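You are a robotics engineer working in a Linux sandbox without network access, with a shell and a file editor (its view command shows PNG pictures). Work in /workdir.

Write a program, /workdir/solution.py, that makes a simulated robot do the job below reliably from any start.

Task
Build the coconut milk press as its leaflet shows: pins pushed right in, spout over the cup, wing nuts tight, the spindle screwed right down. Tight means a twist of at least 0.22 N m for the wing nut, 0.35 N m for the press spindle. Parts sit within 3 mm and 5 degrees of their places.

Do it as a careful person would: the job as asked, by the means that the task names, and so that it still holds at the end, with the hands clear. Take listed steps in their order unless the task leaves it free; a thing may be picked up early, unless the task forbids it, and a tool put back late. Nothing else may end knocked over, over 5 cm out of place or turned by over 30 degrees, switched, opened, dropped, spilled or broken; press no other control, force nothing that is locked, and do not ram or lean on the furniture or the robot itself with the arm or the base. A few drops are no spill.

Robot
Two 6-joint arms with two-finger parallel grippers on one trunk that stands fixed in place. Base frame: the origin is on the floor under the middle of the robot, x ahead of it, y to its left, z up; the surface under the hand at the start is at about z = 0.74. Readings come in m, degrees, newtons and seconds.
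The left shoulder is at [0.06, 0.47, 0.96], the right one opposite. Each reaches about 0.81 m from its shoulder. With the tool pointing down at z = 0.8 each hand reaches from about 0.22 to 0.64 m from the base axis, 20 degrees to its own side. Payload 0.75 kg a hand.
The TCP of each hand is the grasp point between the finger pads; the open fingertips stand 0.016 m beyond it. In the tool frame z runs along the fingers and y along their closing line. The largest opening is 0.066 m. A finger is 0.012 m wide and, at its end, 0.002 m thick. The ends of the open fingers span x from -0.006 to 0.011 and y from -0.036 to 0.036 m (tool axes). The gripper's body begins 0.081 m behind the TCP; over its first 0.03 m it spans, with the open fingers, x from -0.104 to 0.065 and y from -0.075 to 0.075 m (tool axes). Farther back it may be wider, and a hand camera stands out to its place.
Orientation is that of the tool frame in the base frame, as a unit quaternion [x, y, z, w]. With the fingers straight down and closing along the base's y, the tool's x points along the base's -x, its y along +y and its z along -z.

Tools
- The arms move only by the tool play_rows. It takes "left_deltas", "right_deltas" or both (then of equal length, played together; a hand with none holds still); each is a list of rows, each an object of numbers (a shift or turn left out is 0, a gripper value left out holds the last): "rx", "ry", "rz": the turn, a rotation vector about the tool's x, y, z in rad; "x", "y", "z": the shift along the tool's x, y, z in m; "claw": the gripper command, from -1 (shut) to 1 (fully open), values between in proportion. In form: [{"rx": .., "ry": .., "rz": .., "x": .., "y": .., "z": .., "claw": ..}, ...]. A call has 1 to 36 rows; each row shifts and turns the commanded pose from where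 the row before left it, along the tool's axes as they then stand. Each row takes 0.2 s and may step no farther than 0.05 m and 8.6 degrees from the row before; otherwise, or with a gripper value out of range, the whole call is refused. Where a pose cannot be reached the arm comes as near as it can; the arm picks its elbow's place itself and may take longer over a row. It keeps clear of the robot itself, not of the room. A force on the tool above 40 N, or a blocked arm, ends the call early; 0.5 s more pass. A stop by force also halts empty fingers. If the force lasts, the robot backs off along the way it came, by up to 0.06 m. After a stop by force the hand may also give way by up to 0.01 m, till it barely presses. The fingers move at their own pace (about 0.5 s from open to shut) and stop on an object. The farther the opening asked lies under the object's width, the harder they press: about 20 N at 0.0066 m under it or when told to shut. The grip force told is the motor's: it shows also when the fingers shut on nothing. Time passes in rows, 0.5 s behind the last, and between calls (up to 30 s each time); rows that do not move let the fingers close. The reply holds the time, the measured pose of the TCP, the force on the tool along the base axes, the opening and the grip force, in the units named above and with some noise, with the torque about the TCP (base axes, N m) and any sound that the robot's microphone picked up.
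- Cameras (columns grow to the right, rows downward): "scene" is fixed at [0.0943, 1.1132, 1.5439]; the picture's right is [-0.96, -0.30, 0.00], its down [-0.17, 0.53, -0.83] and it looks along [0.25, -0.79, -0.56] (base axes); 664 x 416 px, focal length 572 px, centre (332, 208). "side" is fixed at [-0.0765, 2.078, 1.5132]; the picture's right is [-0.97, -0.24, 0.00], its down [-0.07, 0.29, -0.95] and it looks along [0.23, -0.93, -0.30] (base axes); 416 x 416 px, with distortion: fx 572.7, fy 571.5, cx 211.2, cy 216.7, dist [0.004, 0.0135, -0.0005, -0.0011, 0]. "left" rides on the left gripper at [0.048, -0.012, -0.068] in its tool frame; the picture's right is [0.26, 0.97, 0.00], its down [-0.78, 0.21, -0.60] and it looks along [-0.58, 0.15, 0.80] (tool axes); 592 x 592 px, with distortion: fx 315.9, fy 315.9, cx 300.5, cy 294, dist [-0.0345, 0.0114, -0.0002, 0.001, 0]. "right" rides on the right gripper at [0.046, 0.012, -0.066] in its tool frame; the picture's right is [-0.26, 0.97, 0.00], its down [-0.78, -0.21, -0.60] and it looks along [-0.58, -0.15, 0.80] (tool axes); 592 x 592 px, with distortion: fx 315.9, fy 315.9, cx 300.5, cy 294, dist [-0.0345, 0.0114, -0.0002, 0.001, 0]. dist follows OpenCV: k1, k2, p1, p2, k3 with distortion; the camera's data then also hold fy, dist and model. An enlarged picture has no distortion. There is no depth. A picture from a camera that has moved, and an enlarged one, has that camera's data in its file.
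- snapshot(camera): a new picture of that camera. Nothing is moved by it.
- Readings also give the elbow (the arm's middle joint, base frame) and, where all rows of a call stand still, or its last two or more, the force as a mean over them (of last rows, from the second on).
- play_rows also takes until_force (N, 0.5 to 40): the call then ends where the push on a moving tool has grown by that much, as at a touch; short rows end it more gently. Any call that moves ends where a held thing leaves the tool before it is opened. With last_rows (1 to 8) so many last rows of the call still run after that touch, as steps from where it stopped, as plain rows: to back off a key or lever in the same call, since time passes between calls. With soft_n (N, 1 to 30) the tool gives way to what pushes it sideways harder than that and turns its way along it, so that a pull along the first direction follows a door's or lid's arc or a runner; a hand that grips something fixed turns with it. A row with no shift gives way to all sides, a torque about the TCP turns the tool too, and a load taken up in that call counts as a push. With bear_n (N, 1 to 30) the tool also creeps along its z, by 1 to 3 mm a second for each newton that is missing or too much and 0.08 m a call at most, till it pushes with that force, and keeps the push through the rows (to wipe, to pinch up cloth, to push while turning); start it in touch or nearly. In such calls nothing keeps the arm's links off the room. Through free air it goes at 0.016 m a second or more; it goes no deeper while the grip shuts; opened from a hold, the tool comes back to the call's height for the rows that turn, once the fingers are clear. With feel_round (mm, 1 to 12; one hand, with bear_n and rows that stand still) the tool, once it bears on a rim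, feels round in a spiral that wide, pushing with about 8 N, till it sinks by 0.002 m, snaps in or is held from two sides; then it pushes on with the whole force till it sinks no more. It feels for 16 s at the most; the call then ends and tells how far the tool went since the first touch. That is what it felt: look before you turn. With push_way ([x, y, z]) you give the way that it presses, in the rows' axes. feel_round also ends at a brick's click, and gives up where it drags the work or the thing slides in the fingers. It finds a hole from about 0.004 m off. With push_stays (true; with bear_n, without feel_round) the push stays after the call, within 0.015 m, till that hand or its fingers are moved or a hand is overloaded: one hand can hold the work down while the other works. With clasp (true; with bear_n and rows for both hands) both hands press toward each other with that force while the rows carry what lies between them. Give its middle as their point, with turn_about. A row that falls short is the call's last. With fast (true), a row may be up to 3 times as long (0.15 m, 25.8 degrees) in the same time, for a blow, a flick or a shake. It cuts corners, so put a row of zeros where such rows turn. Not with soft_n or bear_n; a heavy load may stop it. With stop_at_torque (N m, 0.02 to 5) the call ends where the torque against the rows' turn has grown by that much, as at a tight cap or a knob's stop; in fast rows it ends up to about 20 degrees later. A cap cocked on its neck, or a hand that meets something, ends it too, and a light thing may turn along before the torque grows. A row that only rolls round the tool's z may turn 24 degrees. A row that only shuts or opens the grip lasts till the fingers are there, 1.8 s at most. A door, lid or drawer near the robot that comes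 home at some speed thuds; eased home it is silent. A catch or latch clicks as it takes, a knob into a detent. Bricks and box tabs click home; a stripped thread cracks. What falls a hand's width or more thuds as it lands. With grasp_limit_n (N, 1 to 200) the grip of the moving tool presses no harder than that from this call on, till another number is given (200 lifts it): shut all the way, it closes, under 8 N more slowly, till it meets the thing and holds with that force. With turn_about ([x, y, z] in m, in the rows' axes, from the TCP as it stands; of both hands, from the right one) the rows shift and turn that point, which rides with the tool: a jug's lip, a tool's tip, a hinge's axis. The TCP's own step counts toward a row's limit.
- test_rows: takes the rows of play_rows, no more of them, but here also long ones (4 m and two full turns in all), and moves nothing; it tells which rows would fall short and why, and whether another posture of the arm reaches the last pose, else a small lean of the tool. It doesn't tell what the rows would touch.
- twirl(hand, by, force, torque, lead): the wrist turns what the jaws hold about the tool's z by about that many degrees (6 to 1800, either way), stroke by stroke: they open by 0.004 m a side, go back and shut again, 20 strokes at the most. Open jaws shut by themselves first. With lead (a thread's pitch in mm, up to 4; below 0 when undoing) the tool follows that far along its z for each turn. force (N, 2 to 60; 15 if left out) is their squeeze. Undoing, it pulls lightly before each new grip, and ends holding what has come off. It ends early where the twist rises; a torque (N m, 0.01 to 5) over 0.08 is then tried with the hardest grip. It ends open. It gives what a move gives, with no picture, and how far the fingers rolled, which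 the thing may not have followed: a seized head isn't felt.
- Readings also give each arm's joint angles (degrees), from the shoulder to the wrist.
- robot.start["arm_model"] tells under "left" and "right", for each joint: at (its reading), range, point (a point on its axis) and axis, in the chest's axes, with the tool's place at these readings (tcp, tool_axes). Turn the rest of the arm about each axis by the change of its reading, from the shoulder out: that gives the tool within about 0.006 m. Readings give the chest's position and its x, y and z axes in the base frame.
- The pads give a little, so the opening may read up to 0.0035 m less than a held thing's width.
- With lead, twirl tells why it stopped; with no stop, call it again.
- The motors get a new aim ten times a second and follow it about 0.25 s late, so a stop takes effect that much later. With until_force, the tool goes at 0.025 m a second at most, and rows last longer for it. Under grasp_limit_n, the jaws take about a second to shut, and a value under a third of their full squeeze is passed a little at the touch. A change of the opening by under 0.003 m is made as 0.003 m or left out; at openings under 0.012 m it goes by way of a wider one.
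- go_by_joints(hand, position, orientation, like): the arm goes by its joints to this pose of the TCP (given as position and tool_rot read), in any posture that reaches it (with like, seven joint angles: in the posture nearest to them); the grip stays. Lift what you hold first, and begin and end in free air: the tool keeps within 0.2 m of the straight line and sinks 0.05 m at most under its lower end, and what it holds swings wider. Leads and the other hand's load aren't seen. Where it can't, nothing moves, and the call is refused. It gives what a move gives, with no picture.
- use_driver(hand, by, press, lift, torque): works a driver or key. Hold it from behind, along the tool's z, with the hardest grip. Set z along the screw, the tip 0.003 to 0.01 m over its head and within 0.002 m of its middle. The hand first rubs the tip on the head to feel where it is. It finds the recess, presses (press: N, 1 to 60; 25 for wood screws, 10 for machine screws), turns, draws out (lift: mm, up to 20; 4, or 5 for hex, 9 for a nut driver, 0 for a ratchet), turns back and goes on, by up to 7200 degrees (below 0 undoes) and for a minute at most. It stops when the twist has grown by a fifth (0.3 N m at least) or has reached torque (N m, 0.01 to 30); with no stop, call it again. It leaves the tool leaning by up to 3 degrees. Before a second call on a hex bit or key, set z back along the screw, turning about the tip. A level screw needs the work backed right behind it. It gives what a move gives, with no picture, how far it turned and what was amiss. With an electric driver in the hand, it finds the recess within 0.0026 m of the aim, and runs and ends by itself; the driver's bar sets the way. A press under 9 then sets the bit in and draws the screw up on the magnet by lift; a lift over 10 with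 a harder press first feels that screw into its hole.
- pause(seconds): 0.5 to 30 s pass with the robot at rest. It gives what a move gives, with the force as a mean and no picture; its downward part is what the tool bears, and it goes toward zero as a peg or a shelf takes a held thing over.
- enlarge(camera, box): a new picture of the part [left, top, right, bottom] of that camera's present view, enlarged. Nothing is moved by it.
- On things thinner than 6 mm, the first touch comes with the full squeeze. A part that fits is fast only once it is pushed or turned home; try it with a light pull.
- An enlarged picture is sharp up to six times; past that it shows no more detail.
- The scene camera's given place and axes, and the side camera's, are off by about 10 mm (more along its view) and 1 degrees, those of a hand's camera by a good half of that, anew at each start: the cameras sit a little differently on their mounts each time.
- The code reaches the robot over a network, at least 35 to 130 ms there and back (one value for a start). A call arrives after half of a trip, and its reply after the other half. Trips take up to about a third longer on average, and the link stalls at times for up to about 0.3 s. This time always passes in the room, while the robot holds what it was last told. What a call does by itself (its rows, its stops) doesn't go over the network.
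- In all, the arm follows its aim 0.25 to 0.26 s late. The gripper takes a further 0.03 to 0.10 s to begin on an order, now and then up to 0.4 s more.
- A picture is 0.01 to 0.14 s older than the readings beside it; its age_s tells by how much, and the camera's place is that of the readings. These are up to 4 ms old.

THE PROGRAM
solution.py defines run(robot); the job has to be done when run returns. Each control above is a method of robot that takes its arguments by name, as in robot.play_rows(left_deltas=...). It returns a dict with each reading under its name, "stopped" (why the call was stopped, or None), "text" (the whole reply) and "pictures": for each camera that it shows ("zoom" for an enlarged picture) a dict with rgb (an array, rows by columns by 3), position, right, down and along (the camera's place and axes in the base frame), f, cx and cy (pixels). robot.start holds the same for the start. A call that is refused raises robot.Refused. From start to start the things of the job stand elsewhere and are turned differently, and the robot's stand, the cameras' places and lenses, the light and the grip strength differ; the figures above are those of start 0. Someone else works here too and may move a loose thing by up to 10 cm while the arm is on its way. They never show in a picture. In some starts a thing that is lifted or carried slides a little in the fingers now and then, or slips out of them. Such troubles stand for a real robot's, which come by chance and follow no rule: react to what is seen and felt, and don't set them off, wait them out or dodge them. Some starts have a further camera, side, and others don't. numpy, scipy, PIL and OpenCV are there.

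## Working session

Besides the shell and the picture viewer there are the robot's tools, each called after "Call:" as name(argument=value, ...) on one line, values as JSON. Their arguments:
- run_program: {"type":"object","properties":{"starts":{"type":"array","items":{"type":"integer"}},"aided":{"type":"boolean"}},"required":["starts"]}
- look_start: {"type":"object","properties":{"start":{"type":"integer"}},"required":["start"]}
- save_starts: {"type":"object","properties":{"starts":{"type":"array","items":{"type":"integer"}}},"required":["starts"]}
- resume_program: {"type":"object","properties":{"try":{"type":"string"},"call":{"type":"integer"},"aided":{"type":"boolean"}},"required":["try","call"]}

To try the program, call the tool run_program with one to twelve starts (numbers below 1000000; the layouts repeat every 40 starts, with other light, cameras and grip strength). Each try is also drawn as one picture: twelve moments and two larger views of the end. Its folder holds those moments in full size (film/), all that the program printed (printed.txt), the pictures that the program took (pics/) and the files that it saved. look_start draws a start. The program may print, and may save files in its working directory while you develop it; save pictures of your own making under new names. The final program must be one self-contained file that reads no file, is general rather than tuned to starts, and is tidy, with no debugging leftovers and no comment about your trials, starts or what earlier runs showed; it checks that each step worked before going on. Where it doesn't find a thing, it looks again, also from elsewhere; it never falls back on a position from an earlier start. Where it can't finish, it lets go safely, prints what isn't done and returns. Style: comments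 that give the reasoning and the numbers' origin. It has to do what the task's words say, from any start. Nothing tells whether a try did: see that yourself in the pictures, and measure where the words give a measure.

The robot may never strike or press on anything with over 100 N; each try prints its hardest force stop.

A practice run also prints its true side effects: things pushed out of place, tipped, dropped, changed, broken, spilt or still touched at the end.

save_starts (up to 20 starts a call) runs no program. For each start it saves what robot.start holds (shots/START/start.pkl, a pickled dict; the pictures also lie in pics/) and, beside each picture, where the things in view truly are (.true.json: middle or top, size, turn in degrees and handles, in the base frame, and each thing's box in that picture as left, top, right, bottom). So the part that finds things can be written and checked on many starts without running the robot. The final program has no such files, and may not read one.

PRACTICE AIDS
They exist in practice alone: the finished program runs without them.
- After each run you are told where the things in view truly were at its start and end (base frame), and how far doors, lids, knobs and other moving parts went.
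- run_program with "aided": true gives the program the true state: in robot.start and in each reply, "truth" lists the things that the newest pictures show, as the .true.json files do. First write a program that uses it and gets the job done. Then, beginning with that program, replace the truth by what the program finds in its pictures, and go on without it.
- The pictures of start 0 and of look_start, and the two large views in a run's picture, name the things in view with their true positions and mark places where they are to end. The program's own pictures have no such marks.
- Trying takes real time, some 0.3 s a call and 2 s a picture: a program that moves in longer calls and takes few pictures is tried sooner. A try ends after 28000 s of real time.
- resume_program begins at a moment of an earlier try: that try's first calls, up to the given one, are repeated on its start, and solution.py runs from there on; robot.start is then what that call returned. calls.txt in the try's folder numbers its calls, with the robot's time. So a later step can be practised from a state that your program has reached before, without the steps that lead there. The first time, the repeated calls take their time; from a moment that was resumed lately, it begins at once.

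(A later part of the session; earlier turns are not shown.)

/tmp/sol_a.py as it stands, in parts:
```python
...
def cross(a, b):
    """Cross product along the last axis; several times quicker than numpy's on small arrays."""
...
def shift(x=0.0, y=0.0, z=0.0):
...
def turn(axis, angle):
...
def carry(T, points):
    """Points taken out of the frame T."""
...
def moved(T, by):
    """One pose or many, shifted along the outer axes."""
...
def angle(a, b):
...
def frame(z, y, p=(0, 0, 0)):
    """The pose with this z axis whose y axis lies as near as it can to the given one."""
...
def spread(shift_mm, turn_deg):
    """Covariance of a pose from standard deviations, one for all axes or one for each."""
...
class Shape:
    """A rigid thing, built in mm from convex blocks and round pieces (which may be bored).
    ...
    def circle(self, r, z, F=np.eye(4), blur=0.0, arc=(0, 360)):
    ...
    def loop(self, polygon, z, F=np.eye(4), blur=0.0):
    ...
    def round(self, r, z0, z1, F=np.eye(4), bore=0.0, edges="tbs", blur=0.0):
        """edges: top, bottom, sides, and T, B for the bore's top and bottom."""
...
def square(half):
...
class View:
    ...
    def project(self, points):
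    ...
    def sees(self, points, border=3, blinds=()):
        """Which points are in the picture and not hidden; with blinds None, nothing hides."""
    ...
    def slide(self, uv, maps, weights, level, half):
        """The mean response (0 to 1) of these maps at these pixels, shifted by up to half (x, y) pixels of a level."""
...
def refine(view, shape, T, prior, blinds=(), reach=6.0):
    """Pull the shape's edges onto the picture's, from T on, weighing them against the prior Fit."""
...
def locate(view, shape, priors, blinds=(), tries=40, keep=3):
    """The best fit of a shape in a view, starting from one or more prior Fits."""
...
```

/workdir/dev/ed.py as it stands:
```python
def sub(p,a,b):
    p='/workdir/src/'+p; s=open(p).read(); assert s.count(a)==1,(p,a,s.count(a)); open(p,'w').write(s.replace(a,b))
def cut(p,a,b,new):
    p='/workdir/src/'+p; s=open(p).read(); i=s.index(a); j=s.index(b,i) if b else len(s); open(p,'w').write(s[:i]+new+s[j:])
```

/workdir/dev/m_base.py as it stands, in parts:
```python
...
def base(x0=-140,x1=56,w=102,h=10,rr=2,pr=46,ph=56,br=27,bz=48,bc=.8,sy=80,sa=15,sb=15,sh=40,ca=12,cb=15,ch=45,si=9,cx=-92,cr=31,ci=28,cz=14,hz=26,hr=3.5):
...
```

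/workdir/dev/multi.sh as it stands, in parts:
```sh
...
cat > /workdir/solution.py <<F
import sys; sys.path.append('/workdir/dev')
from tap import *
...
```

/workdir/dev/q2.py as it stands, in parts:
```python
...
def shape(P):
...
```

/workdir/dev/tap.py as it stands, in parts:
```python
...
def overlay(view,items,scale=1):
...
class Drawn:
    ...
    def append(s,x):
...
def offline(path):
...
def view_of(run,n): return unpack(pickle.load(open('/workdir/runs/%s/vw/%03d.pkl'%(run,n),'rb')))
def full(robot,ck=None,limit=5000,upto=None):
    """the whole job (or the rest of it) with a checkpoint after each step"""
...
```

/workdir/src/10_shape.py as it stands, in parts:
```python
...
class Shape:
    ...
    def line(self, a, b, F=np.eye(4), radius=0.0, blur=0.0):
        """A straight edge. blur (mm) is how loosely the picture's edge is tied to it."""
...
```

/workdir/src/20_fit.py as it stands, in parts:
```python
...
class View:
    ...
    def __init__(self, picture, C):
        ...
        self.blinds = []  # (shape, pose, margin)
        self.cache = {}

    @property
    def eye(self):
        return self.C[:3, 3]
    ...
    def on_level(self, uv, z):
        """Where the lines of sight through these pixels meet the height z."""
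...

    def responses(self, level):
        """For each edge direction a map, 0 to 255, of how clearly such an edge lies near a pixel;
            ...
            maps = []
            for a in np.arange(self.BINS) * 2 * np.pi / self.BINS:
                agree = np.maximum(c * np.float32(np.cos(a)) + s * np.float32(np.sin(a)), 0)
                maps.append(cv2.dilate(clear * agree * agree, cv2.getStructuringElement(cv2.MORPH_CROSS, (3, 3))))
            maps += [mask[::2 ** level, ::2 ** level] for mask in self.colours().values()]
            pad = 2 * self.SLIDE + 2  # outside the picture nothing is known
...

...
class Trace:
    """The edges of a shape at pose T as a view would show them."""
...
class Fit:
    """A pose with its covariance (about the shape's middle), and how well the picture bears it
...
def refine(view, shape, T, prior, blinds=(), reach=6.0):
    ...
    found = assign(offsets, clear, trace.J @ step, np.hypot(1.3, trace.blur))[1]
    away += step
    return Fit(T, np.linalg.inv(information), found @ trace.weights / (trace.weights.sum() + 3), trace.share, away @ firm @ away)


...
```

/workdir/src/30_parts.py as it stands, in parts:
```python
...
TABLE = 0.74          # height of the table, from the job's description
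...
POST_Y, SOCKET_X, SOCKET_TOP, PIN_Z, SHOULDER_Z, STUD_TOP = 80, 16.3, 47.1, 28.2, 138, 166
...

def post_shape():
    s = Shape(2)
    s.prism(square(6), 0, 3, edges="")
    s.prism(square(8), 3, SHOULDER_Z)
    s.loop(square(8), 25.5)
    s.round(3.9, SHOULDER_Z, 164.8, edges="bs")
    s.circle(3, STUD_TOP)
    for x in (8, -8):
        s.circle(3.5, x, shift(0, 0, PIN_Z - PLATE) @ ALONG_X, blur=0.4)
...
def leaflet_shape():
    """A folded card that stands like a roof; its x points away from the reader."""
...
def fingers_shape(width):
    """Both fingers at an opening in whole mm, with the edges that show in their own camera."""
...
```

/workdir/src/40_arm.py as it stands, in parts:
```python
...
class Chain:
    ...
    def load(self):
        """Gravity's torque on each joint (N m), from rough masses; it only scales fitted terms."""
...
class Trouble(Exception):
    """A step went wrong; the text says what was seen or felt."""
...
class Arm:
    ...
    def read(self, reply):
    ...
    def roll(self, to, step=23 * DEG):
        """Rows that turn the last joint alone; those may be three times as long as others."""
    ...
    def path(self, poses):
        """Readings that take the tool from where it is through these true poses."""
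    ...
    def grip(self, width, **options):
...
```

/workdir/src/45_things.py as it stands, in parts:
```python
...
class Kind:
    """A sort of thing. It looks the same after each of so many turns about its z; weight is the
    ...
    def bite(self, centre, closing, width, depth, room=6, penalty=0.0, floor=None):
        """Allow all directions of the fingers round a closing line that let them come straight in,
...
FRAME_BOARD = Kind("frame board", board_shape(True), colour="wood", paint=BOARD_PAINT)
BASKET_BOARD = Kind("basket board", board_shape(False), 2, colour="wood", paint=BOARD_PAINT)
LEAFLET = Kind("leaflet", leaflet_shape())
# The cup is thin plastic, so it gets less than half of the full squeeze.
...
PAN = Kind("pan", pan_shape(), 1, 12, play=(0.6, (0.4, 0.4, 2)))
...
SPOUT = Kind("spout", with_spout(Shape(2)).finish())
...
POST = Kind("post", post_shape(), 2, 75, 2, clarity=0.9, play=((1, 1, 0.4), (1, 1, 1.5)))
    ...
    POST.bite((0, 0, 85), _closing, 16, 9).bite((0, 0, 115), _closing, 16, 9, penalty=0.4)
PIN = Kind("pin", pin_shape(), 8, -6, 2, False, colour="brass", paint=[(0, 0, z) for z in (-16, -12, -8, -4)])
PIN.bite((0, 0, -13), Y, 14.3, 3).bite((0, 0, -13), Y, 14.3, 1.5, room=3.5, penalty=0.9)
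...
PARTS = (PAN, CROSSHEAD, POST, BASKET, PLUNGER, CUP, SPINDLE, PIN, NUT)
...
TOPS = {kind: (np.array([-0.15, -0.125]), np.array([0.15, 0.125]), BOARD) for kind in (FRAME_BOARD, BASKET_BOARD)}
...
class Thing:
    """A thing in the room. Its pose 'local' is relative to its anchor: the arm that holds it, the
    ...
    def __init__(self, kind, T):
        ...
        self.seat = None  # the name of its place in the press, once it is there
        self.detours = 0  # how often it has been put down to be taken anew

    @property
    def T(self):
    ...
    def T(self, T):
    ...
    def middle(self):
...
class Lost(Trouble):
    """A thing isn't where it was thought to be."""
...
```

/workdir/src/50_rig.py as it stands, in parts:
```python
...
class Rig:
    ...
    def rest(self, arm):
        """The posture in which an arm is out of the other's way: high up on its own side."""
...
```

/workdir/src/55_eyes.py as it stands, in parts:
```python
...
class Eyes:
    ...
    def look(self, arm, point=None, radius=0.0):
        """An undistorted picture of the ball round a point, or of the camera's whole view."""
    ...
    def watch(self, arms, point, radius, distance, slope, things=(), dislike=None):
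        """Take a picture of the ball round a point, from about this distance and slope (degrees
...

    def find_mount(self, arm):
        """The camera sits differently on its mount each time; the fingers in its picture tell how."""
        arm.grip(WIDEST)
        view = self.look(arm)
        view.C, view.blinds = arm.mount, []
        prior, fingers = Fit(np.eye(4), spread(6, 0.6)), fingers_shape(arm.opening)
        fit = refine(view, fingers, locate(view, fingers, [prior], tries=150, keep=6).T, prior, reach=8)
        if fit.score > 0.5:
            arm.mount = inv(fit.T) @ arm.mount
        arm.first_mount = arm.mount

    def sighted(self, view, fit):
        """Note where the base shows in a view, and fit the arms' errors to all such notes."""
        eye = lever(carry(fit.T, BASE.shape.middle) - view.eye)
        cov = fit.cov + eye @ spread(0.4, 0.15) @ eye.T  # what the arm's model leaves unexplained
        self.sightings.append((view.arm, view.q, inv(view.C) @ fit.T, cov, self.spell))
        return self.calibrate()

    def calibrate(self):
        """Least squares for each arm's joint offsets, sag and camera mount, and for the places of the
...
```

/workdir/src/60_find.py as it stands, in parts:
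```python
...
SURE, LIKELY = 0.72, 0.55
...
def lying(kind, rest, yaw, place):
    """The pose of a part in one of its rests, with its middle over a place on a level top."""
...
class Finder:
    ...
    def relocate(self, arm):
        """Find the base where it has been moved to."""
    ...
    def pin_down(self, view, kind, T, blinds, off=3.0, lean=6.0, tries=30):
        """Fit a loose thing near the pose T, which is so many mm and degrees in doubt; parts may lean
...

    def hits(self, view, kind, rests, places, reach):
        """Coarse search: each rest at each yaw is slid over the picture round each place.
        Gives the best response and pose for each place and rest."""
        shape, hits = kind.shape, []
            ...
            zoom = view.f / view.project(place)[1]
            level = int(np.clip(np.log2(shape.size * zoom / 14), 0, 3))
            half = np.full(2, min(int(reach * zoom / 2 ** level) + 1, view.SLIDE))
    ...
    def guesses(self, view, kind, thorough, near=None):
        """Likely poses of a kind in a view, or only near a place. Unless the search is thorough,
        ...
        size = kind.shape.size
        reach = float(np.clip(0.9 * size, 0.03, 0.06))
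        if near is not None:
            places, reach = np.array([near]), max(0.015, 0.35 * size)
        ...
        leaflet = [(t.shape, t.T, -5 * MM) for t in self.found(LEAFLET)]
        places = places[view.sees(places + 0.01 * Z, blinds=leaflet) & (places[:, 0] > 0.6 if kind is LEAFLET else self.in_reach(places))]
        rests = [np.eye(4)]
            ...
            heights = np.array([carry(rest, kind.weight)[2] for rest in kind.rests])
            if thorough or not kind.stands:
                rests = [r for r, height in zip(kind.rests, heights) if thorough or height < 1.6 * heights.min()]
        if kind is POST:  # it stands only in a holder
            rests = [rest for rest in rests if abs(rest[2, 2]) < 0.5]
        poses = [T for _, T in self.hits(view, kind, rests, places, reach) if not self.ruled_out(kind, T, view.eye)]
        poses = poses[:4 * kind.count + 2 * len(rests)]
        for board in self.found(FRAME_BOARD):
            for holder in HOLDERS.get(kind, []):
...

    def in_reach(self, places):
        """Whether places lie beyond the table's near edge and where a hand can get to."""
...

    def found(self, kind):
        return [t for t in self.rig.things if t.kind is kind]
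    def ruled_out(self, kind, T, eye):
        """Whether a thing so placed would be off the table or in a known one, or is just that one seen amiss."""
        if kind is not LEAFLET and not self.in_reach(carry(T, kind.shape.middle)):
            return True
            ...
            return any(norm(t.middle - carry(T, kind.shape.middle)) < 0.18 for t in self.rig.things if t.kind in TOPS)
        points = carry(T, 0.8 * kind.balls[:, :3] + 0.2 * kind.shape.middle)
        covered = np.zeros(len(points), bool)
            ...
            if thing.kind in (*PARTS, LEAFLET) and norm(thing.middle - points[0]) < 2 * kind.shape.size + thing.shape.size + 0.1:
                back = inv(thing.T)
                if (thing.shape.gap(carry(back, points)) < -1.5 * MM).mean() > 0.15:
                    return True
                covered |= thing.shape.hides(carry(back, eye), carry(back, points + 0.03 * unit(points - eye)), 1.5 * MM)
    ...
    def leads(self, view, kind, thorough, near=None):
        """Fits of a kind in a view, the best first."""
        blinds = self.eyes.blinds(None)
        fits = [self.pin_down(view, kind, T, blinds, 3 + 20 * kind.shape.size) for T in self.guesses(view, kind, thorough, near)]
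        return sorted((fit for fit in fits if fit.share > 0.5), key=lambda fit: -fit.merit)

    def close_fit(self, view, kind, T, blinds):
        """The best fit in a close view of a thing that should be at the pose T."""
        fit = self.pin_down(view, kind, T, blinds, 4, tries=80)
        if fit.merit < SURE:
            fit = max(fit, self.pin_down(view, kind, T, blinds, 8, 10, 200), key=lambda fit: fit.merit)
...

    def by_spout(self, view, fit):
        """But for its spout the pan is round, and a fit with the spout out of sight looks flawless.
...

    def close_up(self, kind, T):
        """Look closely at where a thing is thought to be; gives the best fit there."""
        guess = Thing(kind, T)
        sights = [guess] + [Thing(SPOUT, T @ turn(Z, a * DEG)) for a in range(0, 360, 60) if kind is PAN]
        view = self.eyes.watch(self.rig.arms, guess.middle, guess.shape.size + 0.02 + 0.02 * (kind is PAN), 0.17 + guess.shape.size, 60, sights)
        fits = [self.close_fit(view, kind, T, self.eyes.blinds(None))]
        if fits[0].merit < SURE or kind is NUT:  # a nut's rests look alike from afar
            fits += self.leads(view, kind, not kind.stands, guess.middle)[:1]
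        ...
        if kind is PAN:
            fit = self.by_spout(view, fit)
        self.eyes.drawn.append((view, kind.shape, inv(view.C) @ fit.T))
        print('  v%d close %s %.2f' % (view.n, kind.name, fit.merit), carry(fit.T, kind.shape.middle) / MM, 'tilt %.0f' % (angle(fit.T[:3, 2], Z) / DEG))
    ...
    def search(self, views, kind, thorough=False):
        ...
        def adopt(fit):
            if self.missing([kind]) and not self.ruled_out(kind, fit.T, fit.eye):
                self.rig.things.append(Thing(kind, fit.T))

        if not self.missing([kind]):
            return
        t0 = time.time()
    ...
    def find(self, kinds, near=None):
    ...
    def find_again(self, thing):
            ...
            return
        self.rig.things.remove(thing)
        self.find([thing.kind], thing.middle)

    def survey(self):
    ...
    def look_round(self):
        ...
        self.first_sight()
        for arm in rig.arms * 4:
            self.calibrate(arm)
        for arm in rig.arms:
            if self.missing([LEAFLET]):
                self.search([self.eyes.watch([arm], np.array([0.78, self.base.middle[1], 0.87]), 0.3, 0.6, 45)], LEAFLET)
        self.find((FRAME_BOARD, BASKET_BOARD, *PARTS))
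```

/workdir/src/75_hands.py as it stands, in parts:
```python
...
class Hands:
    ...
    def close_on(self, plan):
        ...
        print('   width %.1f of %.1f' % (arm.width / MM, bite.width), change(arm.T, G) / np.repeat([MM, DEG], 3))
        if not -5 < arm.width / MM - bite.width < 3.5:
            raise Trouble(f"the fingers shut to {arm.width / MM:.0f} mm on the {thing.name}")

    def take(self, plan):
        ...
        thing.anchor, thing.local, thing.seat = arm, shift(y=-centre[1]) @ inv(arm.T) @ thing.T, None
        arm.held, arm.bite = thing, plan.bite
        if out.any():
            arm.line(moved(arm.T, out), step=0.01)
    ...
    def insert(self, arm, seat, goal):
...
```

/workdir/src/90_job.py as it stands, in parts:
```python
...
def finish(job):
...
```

```bash
cd /workdir; export OMP_NUM_THREADS=1 OPENBLAS_NUM_THREADS=1; cat > /tmp/e.py <<'E'
import sys; sys.path.insert(0,'/workdir/dev')
from ed import *
cut('55_eyes.py','    def find_mount(self, arm):','    def sighted(','''    def find_mount(self, arm):
        """The camera sits differently on its mount each time, most of all along its view; the fingers
        in its picture tell how. If they don't stand out, they are held over another background."""
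        arm.grip(WIDEST)
        fits, fingers = [], fingers_shape(arm.opening)
        for y in (None, 0.1, 0.3):
            view = self.look(arm) if y is None else self.watch([arm], np.array([0.45, y * arm.side, TABLE]), 0.6, 0.35, 80)
            view.C, view.blinds = arm.told_mount, []
            priors = [Fit(shift(*view.C[:3, 2] * far * MM), spread(6, 0.6)) for far in range(-24, 25, 12)]
            fit = locate(view, fingers, priors, tries=150, keep=8)
            fit = locate(view, fingers, [Fit(fit.T, spread(5, 0.6))], tries=150, keep=6)
            fits.append(refine(view, fingers, fit.T, Fit(np.eye(4), spread(8, 0.6)), reach=8))
            print('mount', arm.name, fits[-1].score)
            if fits[-1].score > 0.62:
                break
        arm.mount = arm.first_mount = inv(max(fits, key=lambda fit: fit.score).T) @ arm.told_mount

''')
cut('60_find.py','        for arm in rig.arms * 4:',None,'''        for arm in rig.arms * 4:
            if not self.calibrate(arm):
                self.relocate(arm)
        if any(sum(sighting[0] is arm for sighting in self.eyes.sightings) < 4 for arm in rig.arms):
            raise Trouble("the base shows too seldom to calibrate the arms by it")
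        # The leaflet stands behind the base. Its cells look alike, so all of it should be in view.
        sheet = Thing(LEAFLET, shift(0.8, self.base.middle[1], TABLE))
        views = [self.eyes.watch([arm], sheet.middle, 0.34, 0.55, 40, [sheet]) for arm in rig.arms]
        self.search(views, LEAFLET, True)
        self.find((FRAME_BOARD, BASKET_BOARD, *PARTS))
''')
sub('45_things.py','LEAFLET = Kind("leaflet", leaflet_shape())','''# Its first and last pictures are red.
LEAFLET = Kind("leaflet", leaflet_shape(), colour="red", paint=[(0.52 * z - 97, y, z) for y, z in (
    (170, 192), (150, 200), (150, 186), (130, 192), (-132, 18), (-132, 30), (-182, 18), (-182, 30))])''')
sub('60_find.py','''(places[:, 0] > 0.6 if kind is LEAFLET else self.in_reach(places))]''','''self.in_reach(places, kind)]''')
cut('60_find.py','    def in_reach(self, places):','    def found(','''    def in_reach(self, places, kind):
        """Whether places lie beyond the table's near edge and where a hand can get to. The leaflet
        stands farther back, but before the robot; those to the sides belong to other work."""
        if kind is LEAFLET:
            return (places[..., 0] > 0.6) & (np.abs(places[..., 1]) < 0.45)
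        far = np.min([norm((places - arm.shoulder)[..., :2], axis=-1) for arm in self.rig.arms], 0)
        return (places[..., 0] > 0.23) & (far < 0.8)

''')
cut('60_find.py','        if kind is not LEAFLET and not self.in_reach','        points = carry(T, 0.8','''        middle = carry(T, kind.shape.middle)
        if not self.in_reach(middle, kind):
            return True
        if kind not in PARTS:
            return any(norm(t.middle - middle) < 0.18 for t in self.rig.things if t.kind in TOPS)
''')
sub('60_find.py','''                back = inv(thing.T)
                if (thing.shape.gap(carry(back, points)) < -1.5 * MM).mean() > 0.15:''','''                back = inv(thing.T)
                alike = norm(thing.middle - middle) < 0.3 * min(thing.shape.size, kind.shape.size)
                if alike or (thing.shape.gap(carry(back, points)) < -1.5 * MM).mean() > 0.15:''')
sub('60_find.py','''        fits = [self.pin_down(view, kind, T, blinds, 3 + 20 * kind.shape.size) for T in self.guesses(view, kind, thorough, near)]
''','''        fits = [self.pin_down(view, kind, T, blinds, 3 + 20 * kind.shape.size) for T in self.guesses(view, kind, thorough, near)]
        for fit in fits:
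            if kind is POST:
                self.demand(view, POST, STUD, fit)
            elif kind is LEAFLET:
                fit.score *= fit.share
''')
cut('60_find.py','    def by_spout(','    def close_up(','''    def demand(self, view, kind, telltale, fit):
        """Lower a fit's score unless the piece shows that tells the kind from other things: any two
        long edges look like a post but for its stud, and the pan is round but for its spout."""
        blinds = [(kind.shape, fit.T, -0.3 * MM), *self.eyes.blinds(None)]
        piece = refine(view, telltale.shape, fit.T, Fit(fit.T, spread(0.5, 0.5)), blinds, 3)
        fit.score *= min(1, 0.5 + 1.2 * piece.score * piece.share - 0.15 * (kind is POST))
        fit.piece = piece  # debug
        return fit

''')
sub('60_find.py','''        sights = [guess] + [Thing(SPOUT, T @ turn(Z, a * DEG)) for a in range(0, 360, 60) if kind is PAN]
''','''        sights = [guess] + [Thing(SPOUT, T @ turn(Z, a * DEG)) for a in range(0, 360, 60) if kind is PAN] + [Thing(STUD, T)] * (kind is POST)
''')
sub('60_find.py','''        fits = [self.close_fit(view, kind, T, self.eyes.blinds(None))]
''','''        blinds = self.eyes.blinds(None)
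        fits = [self.close_fit(view, kind, T, blinds)]
        if kind is POST:
            self.demand(view, POST, STUD, fits[0])
''')
sub('60_find.py','''            fit = self.by_spout(view, fit)
''','''            turns = [self.pin_down(view, PAN, fit.T @ turn(Z, a), blinds) for a in np.arange(0, 360, 22.5) * DEG]
            fit = max((self.demand(view, PAN, SPOUT, fit) for fit in turns), key=lambda fit: fit.merit)
''')
sub('60_find.py','''        if kind is POST:  # it stands only in a holder
            rests = [rest for rest in rests if abs(rest[2, 2]) < 0.5]
''','''        if kind is POST and thorough:  # it may also lie with one end on something
            tipped = [turn(cross(rest[:3, 2], Z), a * DEG) @ rest for rest in rests if abs(rest[2, 2]) < 0.5 for a in (-22, 22)]
            rests += [moved(T, -carry(T, kind.shape.corners)[:, 2].min() * Z) for T in tipped]
''')
sub('30_parts.py','''def post_shape():
    s = Shape(2)
''','''def with_stud(s):
    s.round(3.9, SHOULDER_Z, 164.8, edges="bs")
    s.circle(3, STUD_TOP)
    return s


def post_shape():
    s = with_stud(Shape(2))
''')
sub('30_parts.py','''    s.loop(square(8), 25.5)
    s.round(3.9, SHOULDER_Z, 164.8, edges="bs")
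    s.circle(3, STUD_TOP)
''','''    s.loop(square(8), 25.5)
''')
sub('45_things.py','''PIN = Kind("pin"''','''STUD = Kind("stud", with_stud(Shape(1)).finish())
PIN = Kind("pin"''')
sub('45_things.py','''        self.detours = 0  # how often it has been put down to be taken anew
''','''        self.detours = 0  # how often it has been put down to be taken anew
        self.doubtful = False  # whether it was found by a fit that was only likely
''')
sub('60_find.py','''                self.rig.things.append(Thing(kind, fit.T))

''','''                self.rig.things.append(Thing(kind, fit.T))
                self.rig.things[-1].doubtful = kind in PARTS and fit.merit < SURE

''')
sub('60_find.py','''        self.rig.things.remove(thing)
        self.find([thing.kind], thing.middle)
''','''        # A doubtful thing beside it may be just this one, seen amiss.
        gone = [t for t in self.rig.things if t is thing or t.doubtful and norm(t.middle - thing.middle) < 0.08]
        self.rig.things[:] = [t for t in self.rig.things if t not in gone]
        self.find([thing.kind, *{t.kind for t in gone} - {thing.kind}], thing.middle)
''')
sub('75_hands.py','''        if not -5 < arm.width / MM - bite.width < 3.5:
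            raise Trouble(''','''        if not -5 < arm.width / MM - bite.width < 3.5:
            raise Lost(thing) if arm.width < 0.8 * MM else Trouble(''')
sub('75_hands.py','''        arm.held, arm.bite = thing, plan.bite
''','''        arm.held, arm.bite, thing.doubtful = thing, plan.bite, False
''')
E
python /tmp/e.py; cat > /tmp/a.py <<'E'
import sys,glob,json; sys.path.insert(0,'/workdir/dev')
from tap import *
np.set_printoptions(precision=0,suppress=True,linewidth=150)
print([np.round(r[2,:3],2) for r in POST.rests])
job=offline('043_start42/ck_rightpost.pkl' if 0 else '043_start42/ck_leftpost.pkl'); F=job.finder
job.rig.things[:]=[t for t in job.rig.things if t.kind is not POST or t.seat]
ims=[]
for n in (71,72,80,124,110,137,86,98,136,140,84,87):
    v=view_of('043_start42',n); t0=time.time()
    L=[f for f in F.leads(v,POST,True) if not F.ruled_out(POST,f.T,f.eye)]
    print(n,'%.1fs'%(time.time()-t0),[('%.2f'%f.merit,'%.2f/%.2f'%(f.piece.score,f.piece.share),(carry(f.T,POST.shape.middle)/MM).astype(int).tolist(),int(angle(f.T[:3,2],Z)/DEG)) for f in L[:3]])
    ims.append(cv2.resize(overlay(v,[(POST.shape,f.T) for f in L[:1]]),(400,400)))
cv2.imwrite('/workdir/v/r9.png',np.vstack([np.hstack(ims[i:i+3]) for i in (0,3)]))
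import re
for run in ['043_start4%d'%i for i in (0,1,3,4,5,6,7,9)]+['040_start33','036_start18']:
    job=offline(run+'/ck_survey.pkl'); F=job.finder; job.rig.things[:]=[t for t in job.rig.things if t.kind is not POST]
    for n,m in re.findall(r'v(\d+) close post (\S+)',open('/workdir/runs/%s/log.txt'%run).read())[:(2 if run[:3]=='043' else 9)]:
        v=view_of(run,int(n)); L=F.leads(v,POST,run[:3]!='043'); print(run,n,m,[('%.2f'%f.merit,'%.2f/%.2f'%(f.piece.score,f.piece.share),int(angle(f.T[:3,2],Z)/DEG)) for f in L[:2]])
E
python /tmp/a.py
```

```text
[array([0., 0., 1.]), array([ 0., -1.,  0.]), array([1., 0., 0.]), array([ 0.,  0., -1.])]
71 3.2s [('0.57', '0.50/1.00', [301, -116, 755], 82), ('0.46', '0.43/1.00', [273, -113, 758], 88), ('0.46', '0.42/1.00', [273, -113, 758], 88)]
72 3.8s [('0.49', '0.50/1.00', [301, -117, 756], 82), ('0.49', '0.50/1.00', [301, -116, 755], 81), ('0.47', '0.47/1.00', [301, -116, 755], 82)]
80 3.1s [('0.34', '0.43/0.66', [449, -170, 754], 97), ('0.33', '0.40/0.67', [451, -170, 752], 95), ('0.32', '0.33/0.72', [386, -175, 773], 71)]
124 4.2s [('0.49', '0.35/1.00', [494, -171, 757], 90), ('0.49', '0.35/1.00', [494, -171, 757], 90), ('0.44', '0.35/1.00', [441, -177, 753], 85)]
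110 7.3s [('0.59', '0.53/0.87', [597, -19, 780], 69), ('0.57', '0.34/1.00', [446, 348, 763], 78), ('0.54', '0.71/0.60', [601, 61, 773], 111)]
137 4.7s [('0.56', '0.51/0.62', [654, -118, 750], 90), ('0.54', '0.48/0.64', [654, -109, 750], 89), ('0.51', '0.62/0.43', [652, -122, 751], 93)]
86 1.8s [('0.34', '0.23/0.81', [273, 448, 769], 82), ('0.30', '0.14/1.00', [296, 440, 752], 86), ('0.29', '0.12/1.00', [333, 439, 752], 93)]
98 1.9s [('0.35', '0.40/0.71', [304, 437, 775], 115), ('0.34', '0.34/1.00', [318, 434, 748], 90), ('0.32', '0.39/0.71', [304, 437, 775], 115)]
136 3.0s [('0.30', '0.00/0.00', [656, 593, 768], 107), ('0.30', '0.00/0.00', [656, 593, 768], 107), ('0.27', '0.00/0.00', [357, 408, 783], 117)]
140 2.8s [('0.30', '0.08/1.00', [355, 422, 783], 55), ('0.25', '0.21/0.30', [387, 415, 826], 10), ('0.23', '0.03/0.71', [338, 424, 783], 68)]
84 1.4s [('0.42', '0.68/0.48', [758, 436, 745], 90), ('0.42', '0.68/0.52', [757, 436, 746], 91), ('0.37', '0.40/0.80', [824, 440, 775], 112)]
87 2.1s [('0.50', '0.73/0.68', [690, 439, 778], 115), ('0.49', '0.73/0.68', [690, 439, 778], 115), ('0.49', '0.48/0.99', [660, 439, 775], 113)]
043_start40 19 0.87 [('0.89', '0.76/1.00', 0), ('0.64', '0.69/1.00', 0)]
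043_start40 36 0.78 [('0.86', '0.75/1.00', 1), ('0.85', '0.75/1.00', 1)]
043_start41 19 0.79 [('0.85', '0.73/1.00', 0), ('0.77', '0.76/1.00', 2)]
043_start41 20 0.76 [('0.84', '0.84/1.00', 0), ('0.81', '0.82/1.00', 2)]
043_start43 18 0.82 [('0.82', '0.69/1.00', 1), ('0.78', '0.75/1.00', 2)]
043_start43 19 0.78 [('0.83', '0.79/1.00', 1), ('0.81', '0.72/1.00', 0)]
043_start44 19 0.87 [('0.92', '0.81/1.00', 1), ('0.88', '0.80/1.00', 1)]
043_start44 20 0.95 [('0.93', '0.85/1.00', 1), ('0.82', '0.76/1.00', 1)]
043_start45 19 0.90 [('0.92', '0.85/1.00', 1), ('0.89', '0.77/1.00', 1)]
043_start45 20 0.94 [('0.92', '0.84/1.00', 1), ('0.89', '0.82/1.00', 1)]
043_start46 19 0.85 [('0.86', '0.81/1.00', 1), ('0.56', '0.86/0.26', 0)]
043_start46 20 0.78 [('0.83', '0.73/1.00', 1), ('0.79', '0.72/1.00', 3)]
043_start47 19 0.74 [('0.78', '0.73/1.00', 1), ('0.78', '0.74/1.00', 1)]
043_start47 20 0.78 [('0.80', '0.69/1.00', 0), ('0.79', '0.72/1.00', 0)]
043_start49 20 0.87 [('0.89', '0.76/1.00', 0), ('0.89', '0.70/1.00', 1)]
043_start49 21 0.85 [('0.90', '0.73/1.00', 1), ('0.90', '0.73/1.00', 1)]
040_start33 19 0.77 [('0.77', '0.75/1.00', 2), ('0.72', '0.76/1.00', 0)]
040_start33 36 0.90 [('0.83', '0.73/1.00', 3), ('0.73', '0.78/1.00', 1)]
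040_start33 37 0.52 [('0.26', '0.15/0.71', 68), ('0.25', '0.12/0.71', 68)]
040_start33 38 0.52 [('0.30', '0.18/1.00', 69), ('0.28', '0.17/1.00', 69)]
040_start33 39 0.84 [('0.83', '0.71/1.00', 3), ('0.73', '0.75/1.00', 1)]
040_start33 40 0.53 [('0.32', '0.49/0.69', 91), ('0.30', '0.51/0.68', 91)]
040_start33 49 0.52 [('0.27', '0.13/0.75', 95), ('0.26', '0.15/0.71', 69)]
040_start33 50 0.80 [('0.81', '0.77/1.00', 3), ('0.33', '0.30/0.69', 83)]Traceback (most recent call last):
  File "/tmp/a.py", line 16, in <module>
    job=offline(run+'/ck_survey.pkl'); F=job.finder; job.rig.things[:]=[t for t in job.rig.things if t.kind is not POST]
  File "/workdir/dev/tap.py", line 76, in offline
    m=mock.Mock(0); job,_=restore(m,path if path[0]=='/' else '/workdir/runs/'+path)
                          ~~~~~~~^^^^^^^^^^^^^^^^^^^^^^^^^^^^^^^^^^^^^^^^^^^^^^^^^^^
  File "/workdir/dev/tap.py", line 53, in restore
    d=pickle.load(open(path,'rb')); start=robot.start
                  ~~~~^^^^^^^^^^^
FileNotFoundError: [Errno 2] No such file or directory: '/workdir/runs/036_start18/ck_survey.pkl'
```

View /workdir/v/r9.png

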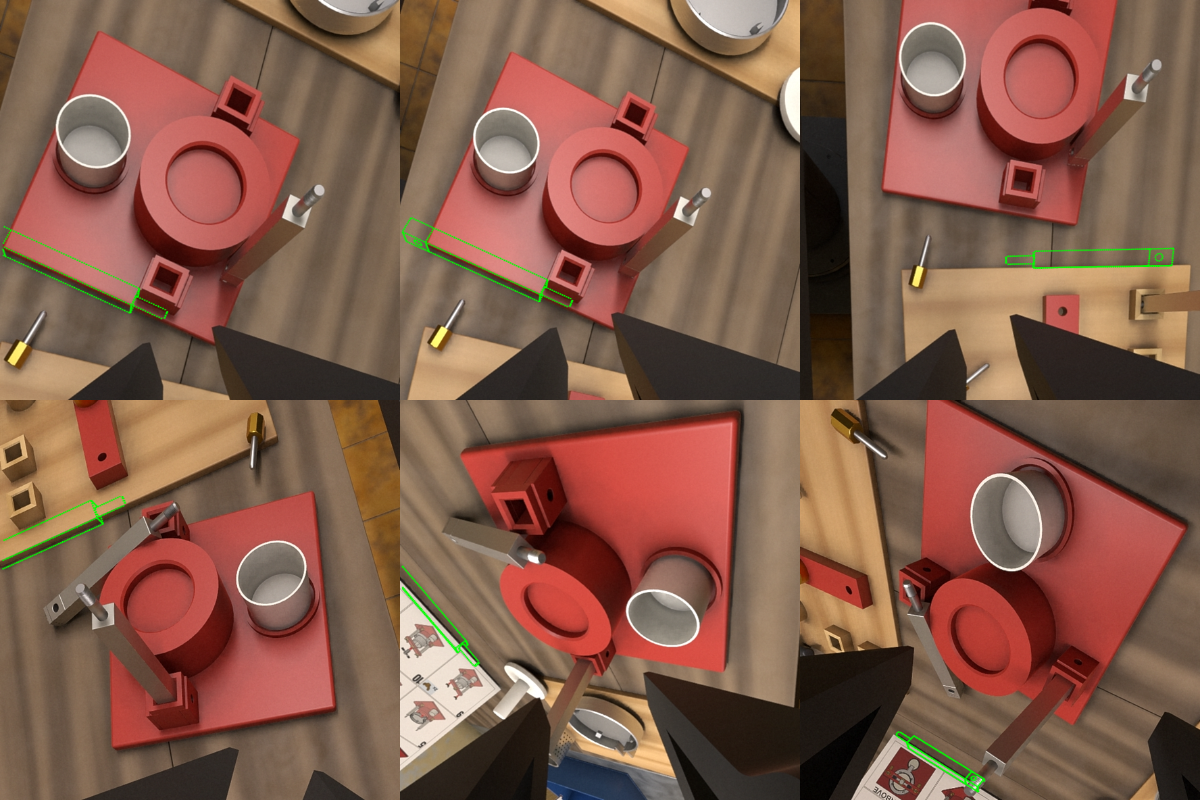

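```bash
cd /workdir; export OMP_NUM_THREADS=1 OPENBLAS_NUM_THREADS=1; cat > /tmp/e.py <<'E'
import sys; sys.path.insert(0,'/workdir/dev')
from ed import *
sub('20_fit.py','''        self.cache = {}

''','''        self.cache = {}
        self.explained = np.zeros((self.BINS, *self.rgb.shape[:2]), np.uint8)  # for each direction, where known edges lie

''')
sub('20_fit.py','''    def responses(self, level):''','''    def explain(self, solids):
        """Mark the edges of known solids (shape, pose, margin), so that they don't pass for another thing's."""
        self.explained[:] = 0
        for solid in solids:
            trace = Trace(self, *solid[:2], [other for other in solids if other is not solid], 3000)
            along = trace.normals @ [[0, 1], [-1, 0]] * (solid[0].step * MM * self.f / trace.depth / 2)[:, None]
            for uv, step, depth, direction in zip(trace.uv, along, trace.depth, trace.bins):
                cv2.line(self.explained[direction], np.intp(uv - step), np.intp(uv + step), 1, int(3 * MM * self.f / depth) + 1)
        self.explained |= np.roll(self.explained, 1, 0) | np.roll(self.explained, -1, 0)
        self.cache = {key: value for key, value in self.cache.items() if not isinstance(key, tuple)}

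    def responses(self, level):''')
sub('20_fit.py','''            for a in np.arange(self.BINS) * 2 * np.pi / self.BINS:
                agree = np.maximum(c * np.float32(np.cos(a)) + s * np.float32(np.sin(a)), 0)
                maps.append(cv2.dilate(clear * agree * agree, cv2.getStructuringElement(cv2.MORPH_CROSS, (3, 3))))
''','''            for a, known in zip(np.arange(self.BINS) * 2 * np.pi / self.BINS, self.explained):
                agree = np.maximum(c * np.float32(np.cos(a)) + s * np.float32(np.sin(a)), 0)
                known = cv2.dilate(known, np.ones((2 ** level + 1,) * 2, np.uint8))[::2 ** level, ::2 ** level]
                response = np.minimum(clear * agree * agree, np.where(known, 0.25, 1).astype(np.float32))
                maps.append(cv2.dilate(response, cv2.getStructuringElement(cv2.MORPH_CROSS, (3, 3))))
''')
sub('20_fit.py','''    away += step
    return Fit(T, np.linalg.inv(information), found @ trace.weights / (trace.weights.sum() + 3), trace.share, away @ firm @ away)''','''    away += step
    votes = trace.weights * (1 - view.explained[(trace.bins, *np.intp(trace.uv.T[::-1]))])
    return Fit(T, np.linalg.inv(information), found @ votes / (votes.sum() + 3), trace.share, away @ firm @ away)''')
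E
python /tmp/e.py; sed -n 12,16p src/10_shape.py; cat > /tmp/a.py <<'E'
import sys,glob,json; sys.path.insert(0,'/workdir/dev')
from tap import *
np.set_printoptions(precision=0,suppress=True,linewidth=150)
job=offline('043_start42/ck_leftpost.pkl'); F=job.finder
job.rig.things[:]=[t for t in job.rig.things if t.kind is not POST or t.seat]
TR={}
v=view_of('043_start42',71); P=v.on_level(np.array([232,272])*592/400,TABLE+.012); print(P)
f=max((F.pin_down(v,POST,lying(POST,np.eye(4),a*DEG,P),[],8,3,200) for a in range(0,180,20)),key=lambda f:f.merit); print(f.merit,carry(f.T,POST.shape.middle)/MM); TR['up']=f.T
ims=[cv2.resize(overlay(v,[(POST.shape,f.T)]),(400,400))]
v=view_of('043_start42',124); a=v.on_level(np.array([52,213])*592/400,TABLE+.008); b=v.on_level(np.array([175,105])*592/400,TABLE+.07)
f=max((locate(v,POST.shape,[Fit(frame(b-a,Z,a)@turn(Z,r*DEG),spread(8,8))],job.eyes.blinds(None),200) for r in range(0,180,20)),key=lambda f:f.merit); print(f.merit,carry(f.T,POST.shape.middle)/MM,angle(f.T[:3,2],Z)/DEG,f.T[2,:3]*100); TR['lean']=f.T
ims+=[cv2.resize(overlay(v,[(POST.shape,f.T)]),(400,400))]
t0=time.time(); v.explain(job.eyes.blinds(None)); print(time.time()-t0); ims+=[cv2.resize(np.dstack([v.explained.max(0)*255]*3),(400,400))]
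cv2.imwrite('/workdir/v/r10.png',np.hstack(ims)); pickle.dump(TR,open('/tmp/TR.pkl','wb'))
E
python /tmp/a.py
```

```text
    def __init__(self, step=3.0):
        self.step = step
        self.blocks, self.rounds, self.samples, self.corners, self.paint = [], [], [], [], []

[ 0.43 -0.07  0.75]
0.8611991271966698 [432.27 -74.86 828.51]
0.7577808968528092 [429.53 -92.94 774.54] 69.74138638221552 [ 90.46 -24.87  34.63]
0.020387649536132812
```

View /workdir/v/r10.png

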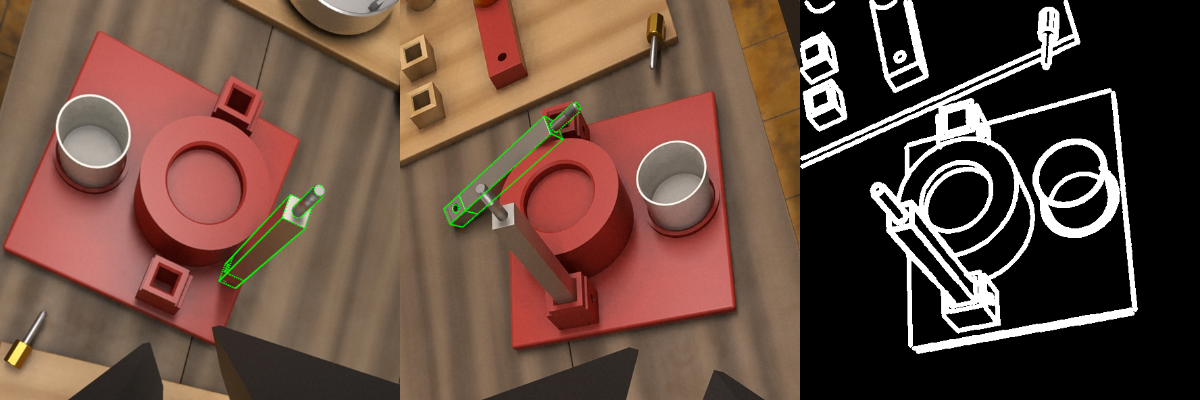

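```bash
cd /workdir; export OMP_NUM_THREADS=1 OPENBLAS_NUM_THREADS=1; cat > /tmp/a.py <<'E'
import sys,glob,json; sys.path.insert(0,'/workdir/dev')
from tap import *
np.set_printoptions(precision=0,suppress=True,linewidth=150)
job=offline('043_start42/ck_leftpost.pkl'); F=job.finder; self=F
job.rig.things[:]=[t for t in job.rig.things if t.kind is not POST or t.seat]
TR=pickle.load(open('/tmp/TR.pkl','rb'))
def hits(view, kind, rests, places, reach, div, ystep):
        shape, hits = kind.shape, []
        for place in places:
            zoom = view.f / view.project(place)[1]
            level = int(np.clip(np.log2(shape.size * zoom / div), 0, 3))
            half = np.full(2, min(int(reach * zoom / 2 ** level) + 1, view.SLIDE))
            for rest in rests:
                period = 360 // len(kind.symmetries) if abs(rest[2, 2]) > 0.99 else 360
                best = (0, None)
                yaws = np.arange(0, period, ystep*(1+2*(period<360)))
                for yaw in yaws * DEG:
                    T = lying(kind, rest, yaw, place)
                    trace = Trace(view, shape, T, None, 80)
                    if trace.share > 0.3 and len(trace) > 12:
                        response = view.slide(trace.uv, trace.bins, trace.weights, level, half)
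                        if response.max() > best[0]:
                            middle = carry(T, shape.middle)
                            step = (np.array(np.unravel_index(response.argmax(), response.shape))[::-1] - half) * 2 ** level
                            best = response.max(), moved(T, view.on_level(view.project(middle)[0] + step, middle[2]) - middle)
                if best[0]:
                    hits.append(best)
        return sorted(hits, key=lambda hit: -hit[0])
rests=list(POST.rests[:3]); tipped = [turn(cross(rest[:3, 2], Z), a * DEG) @ rest for rest in rests if abs(rest[2, 2]) < 0.5 for a in (-22, 22)]
rests += [moved(T, -carry(T, POST.shape.corners)[:, 2].min() * Z) for T in tipped]
for n,k in ((71,'up'),(72,'up'),(80,'up'),(124,'lean'),(110,'lean'),(137,'lean')):
    v=view_of('043_start42',n); v.explain(job.eyes.blinds(None)); T0=TR[k]; m0=carry(T0,POST.shape.middle); out=[]
    for reach,div,ys in ((.06,14,7.5),(.06,28,7.5),(.03,28,7.5),(.03,28,5),(.02,28,7.5)):
        t0=time.time()
        places=np.array([(x, y, TABLE) for x in np.arange(0.26, 0.92, 1.4 * reach) for y in np.arange(-0.7, 0.7, 1.4 * reach)])
        places=places[v.sees(places+.01*Z)&(norm((places-m0)[:,:2],axis=1)<.17)]; places[:,2]=job.rig.top(places)
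        H=[h for h in hits(v,POST,rests,places,reach,div,ys) if not F.ruled_out(POST,h[1],v.eye)]
        ok=[i for i,(r,T) in enumerate(H) if norm(v.project(carry(T,POST.shape.middle))[0]-v.project(m0)[0])<25 and angle(T[:3,2],T0[:3,2])<25*DEG]
        res='-'
        if ok:
            f=F.pin_down(v,POST,H[ok[0]][1],job.eyes.blinds(None),5); res='rank %d %.2f/%.2f fit %.2f'%(ok[0],H[ok[0]][0],H[0][0],f.merit)
        out.append('%s %.0fs'%(res,time.time()-t0))
    print(n,k,' | '.join(out))
E
python /tmp/a.py
```

```text
71 up rank 33 0.31/0.47 fit 0.47 2s | rank 13 0.42/0.48 fit 0.86 2s | rank 20 0.43/0.51 fit 0.82 6s | rank 19 0.43/0.50 fit 0.85 9s | rank 29 0.43/0.50 fit 0.86 14s
72 up rank 32 0.33/0.56 fit 0.35 2s | rank 24 0.39/0.49 fit 0.79 2s | rank 25 0.41/0.49 fit 0.81 6s | rank 24 0.41/0.49 fit 0.81 9s | rank 35 0.42/0.49 fit 0.79 14s
80 up rank 29 0.34/0.61 fit 0.36 2s | rank 29 0.41/0.54 fit 0.84 2s | rank 4 0.46/0.50 fit 0.85 6s | rank 5 0.46/0.50 fit 0.86 9s | rank 1 0.48/0.52 fit 0.84 14s
124 lean rank 18 0.31/0.41 fit 0.82 2s | rank 1 0.36/0.37 fit 0.82 2s | rank 6 0.35/0.39 fit 0.83 7s | rank 6 0.35/0.39 fit 0.83 10s | rank 6 0.35/0.35 fit 0.82 16s
110 lean rank 23 0.36/0.56 fit 0.85 1s | - 1s | rank 45 0.45/0.62 fit 0.82 5s | rank 44 0.45/0.68 fit 0.85 7s | rank 47 0.45/0.61 fit 0.88 11s
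137 lean rank 41 0.32/0.50 fit 0.57 1s | rank 23 0.36/0.45 fit 0.62 2s | rank 51 0.38/0.46 fit 0.80 6s | rank 58 0.38/0.46 fit 0.80 9s | rank 109 0.37/0.46 fit 0.81 14s
```

```bash
cd /workdir; export OMP_NUM_THREADS=1 OPENBLAS_NUM_THREADS=1; cat > /tmp/e.py <<'E'
import sys; sys.path.insert(0,'/workdir/dev')
from ed import *
sub('60_find.py','''    def hits(self, view, kind, rests, places, reach):
        """Coarse search: each rest at each yaw is slid over the picture round each place.
        Gives the best response and pose for each place and rest."""''','''    def hits(self, view, kind, rests, places, reach, pixels):
        """Coarse search: each rest at each yaw is slid round each place, over the picture shrunk till
        the thing's radius has about so many pixels. Gives the best response and pose for each place and rest."""''')
sub('60_find.py','np.log2(shape.size * zoom / 14)','np.log2(shape.size * zoom / pixels)')
sub('60_find.py','''        reach = float(np.clip(0.9 * size, 0.03, 0.06))
''','''        fine = thorough and kind in PARTS
        reach = float(np.clip(0.9 * size, 0.03, 0.04 if fine else 0.06))
''')
sub('60_find.py','''        poses = [T for _, T in self.hits(view, kind, rests, places, reach) if not self.ruled_out(kind, T, view.eye)]
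        poses = poses[:4 * kind.count + 2 * len(rests)]
''','''        poses = (T for _, T in self.hits(view, kind, rests, places, reach, 28 if fine else 14) if not self.ruled_out(kind, T, view.eye))
        # Wood grain responds to the coarse search about as well as bright steel does, so many hits are followed up.
        poses = list(itertools.islice(poses, 4 * kind.count + 2 * len(rests) + 60 * fine))
''')
sub('60_find.py','''        blinds = self.eyes.blinds(None)
        fits = [self.pin_down(view, kind, T, blinds, 3 + 20''','''        blinds = self.eyes.blinds(None)
        view.explain(blinds)
        fits = [self.pin_down(view, kind, T, blinds, 3 + 20''')
sub('60_find.py','''        blinds = self.eyes.blinds(None)
        fits = [self.close_fit(view, kind, T, blinds)]
''','''        blinds = self.eyes.blinds(None)
        view.explain(blinds)
        fits = [self.close_fit(view, kind, T, blinds)]
''')
sub('60_find.py','''        fit.piece = piece  # debug
''','')
sub('60_find.py','''            if thorough or not kind.stands:
                rests = [r for r, height in zip(kind.rests, heights) if thorough or height < 1.6 * heights.min()]
''','''            if thorough or not kind.stands:
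                rests = [r for r, height in zip(kind.rests, heights) if thorough or height < 1.6 * heights.min()]
            elif kind is POST:  # it is looked for in its holders
                rests = []
''')
E
python /tmp/e.py; cat > /tmp/a.py <<'E'
import sys,glob,json,re; sys.path.insert(0,'/workdir/dev')
from tap import *
np.set_printoptions(precision=0,suppress=True,linewidth=150)
job=offline('043_start42/ck_leftpost.pkl'); F=job.finder
job.rig.things[:]=[t for t in job.rig.things if t.kind is not POST or t.seat]
for n in (71,72,80,124,110,137,86,84,87):
    v=view_of('043_start42',n); t0=time.time()
    L=[f for f in F.leads(v,POST,True) if not F.ruled_out(POST,f.T,f.eye)]
    print(n,'%.1fs'%(time.time()-t0),[('%.2f'%f.merit,(carry(f.T,POST.shape.middle)/MM).astype(int).tolist(),int(angle(f.T[:3,2],Z)/DEG)) for f in L[:4]])
for run in sorted(glob.glob('/workdir/runs/04[03]_start*')):
    run=run.split('/')[-1]
    job=offline(run+'/ck_survey.pkl'); F=job.finder; job.rig.things[:]=[t for t in job.rig.things if t.kind is BASE]
    n=int(re.search(r'v(\d+) close frame',open('/workdir/runs/%s/log.txt'%run).read()).group(1))-3
    seen=[];out=[]
    for f in F.leads(view_of(run,n),LEAFLET,True):
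        m=carry(f.T,LEAFLET.shape.middle)
        if all(norm(m-p)>.03 for p in seen): seen.append(m); out.append('%.2f/%.2f %s'%(f.merit,f.share,(m[:2]/MM).astype(int)))
    print(run,n,out[:2])
E
python /tmp/a.py
```

```text
71 8.1s [('0.85', [431, -75, 829], 0), ('0.42', [301, -116, 755], 83), ('0.27', [452, -46, 777], 114), ('0.23', [273, -119, 782], 109)]
72 8.8s [('0.80', [432, -75, 831], 0), ('0.26', [302, -116, 756], 81), ('0.24', [457, -39, 781], 63), ('0.23', [458, -38, 775], 112)]
80 7.5s [('0.83', [432, -75, 829], 0), ('0.31', [457, -53, 782], 61), ('0.31', [511, -215, 827], 0), ('0.30', [456, -54, 784], 60)]
124 9.6s [('0.83', [428, -90, 776], 69), ('0.83', [428, -90, 777], 69), ('0.78', [428, -90, 777], 69), ('0.77', [428, -90, 777], 69)]
110 17.1s [('0.60', [660, 82, 753], 85), ('0.57', [596, -19, 778], 67), ('0.56', [586, 430, 750], 89), ('0.53', [598, -19, 779], 69)]
137 10.8s [('0.40', [611, -78, 778], 68), ('0.36', [611, -79, 778], 68), ('0.35', [615, -57, 776], 69), ('0.35', [620, -80, 773], 109)]
86 3.6s [('0.36', [272, 448, 769], 79), ('0.35', [272, 447, 767], 79), ('0.32', [289, 454, 781], 69), ('0.32', [377, 459, 787], 58)]
84 3.5s [('0.40', [733, 436, 747], 90), ('0.40', [757, 436, 746], 91), ('0.39', [825, 439, 774], 111), ('0.38', [757, 437, 749], 93)]
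87 4.3s [('0.49', [659, 440, 777], 112), ('0.49', [659, 440, 777], 112), ('0.45', [607, 492, 774], 115), ('0.40', [552, 437, 748], 91)]
040_start32 12 ['0.79/1.00 [784 109]']
040_start33 12 ['0.80/1.00 [820  79]', '0.40/0.80 [822 189]']
040_start34 13 ['0.74/0.93 [799   6]', '0.55/0.67 [834 109]']
040_start35 12 ['0.73/0.92 [775 -34]', '0.29/0.93 [783 -76]']
040_start36 12 ['0.78/1.00 [794  49]', '0.38/1.00 [810 160]']
040_start37 12 ['0.68/0.84 [779  15]']
040_start38 12 ['0.71/0.88 [851  83]', '0.27/0.68 [842 171]']
040_start39 12 ['0.76/0.90 [794   0]', '0.43/0.86 [808 -50]']
040_start65 12 ['0.67/0.75 [799  37]', '0.51/0.61 [833 136]']
040_start70 12 ['0.73/0.93 [814  42]', '0.21/0.74 [ 847 -107]']
043_start40 12 ['0.81/0.93 [812  98]', '0.28/0.76 [821 210]']
043_start41 12 ['0.79/0.92 [813   2]', '0.40/0.90 [788 -61]']
043_start42 12 ['0.72/0.93 [775  -8]', '0.46/0.69 [768 -89]']
043_start43 12 ['0.75/1.00 [819   0]', '0.33/0.67 [798 117]']
043_start44 12 ['0.72/1.00 [775  78]', '0.35/0.64 [771 196]']
043_start45 12 ['0.77/0.95 [804 -78]', '0.31/0.57 [ 805 -284]']
043_start46 12 ['0.86/1.00 [799  82]']
043_start47 12 ['0.80/0.92 [757  44]']
043_start48 12 ['0.77/0.93 [830  -3]', '0.21/0.67 [ 839 -214]']
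043_start49 12 ['0.63/0.75 [793  36]', '0.34/0.69 [796  81]']
```

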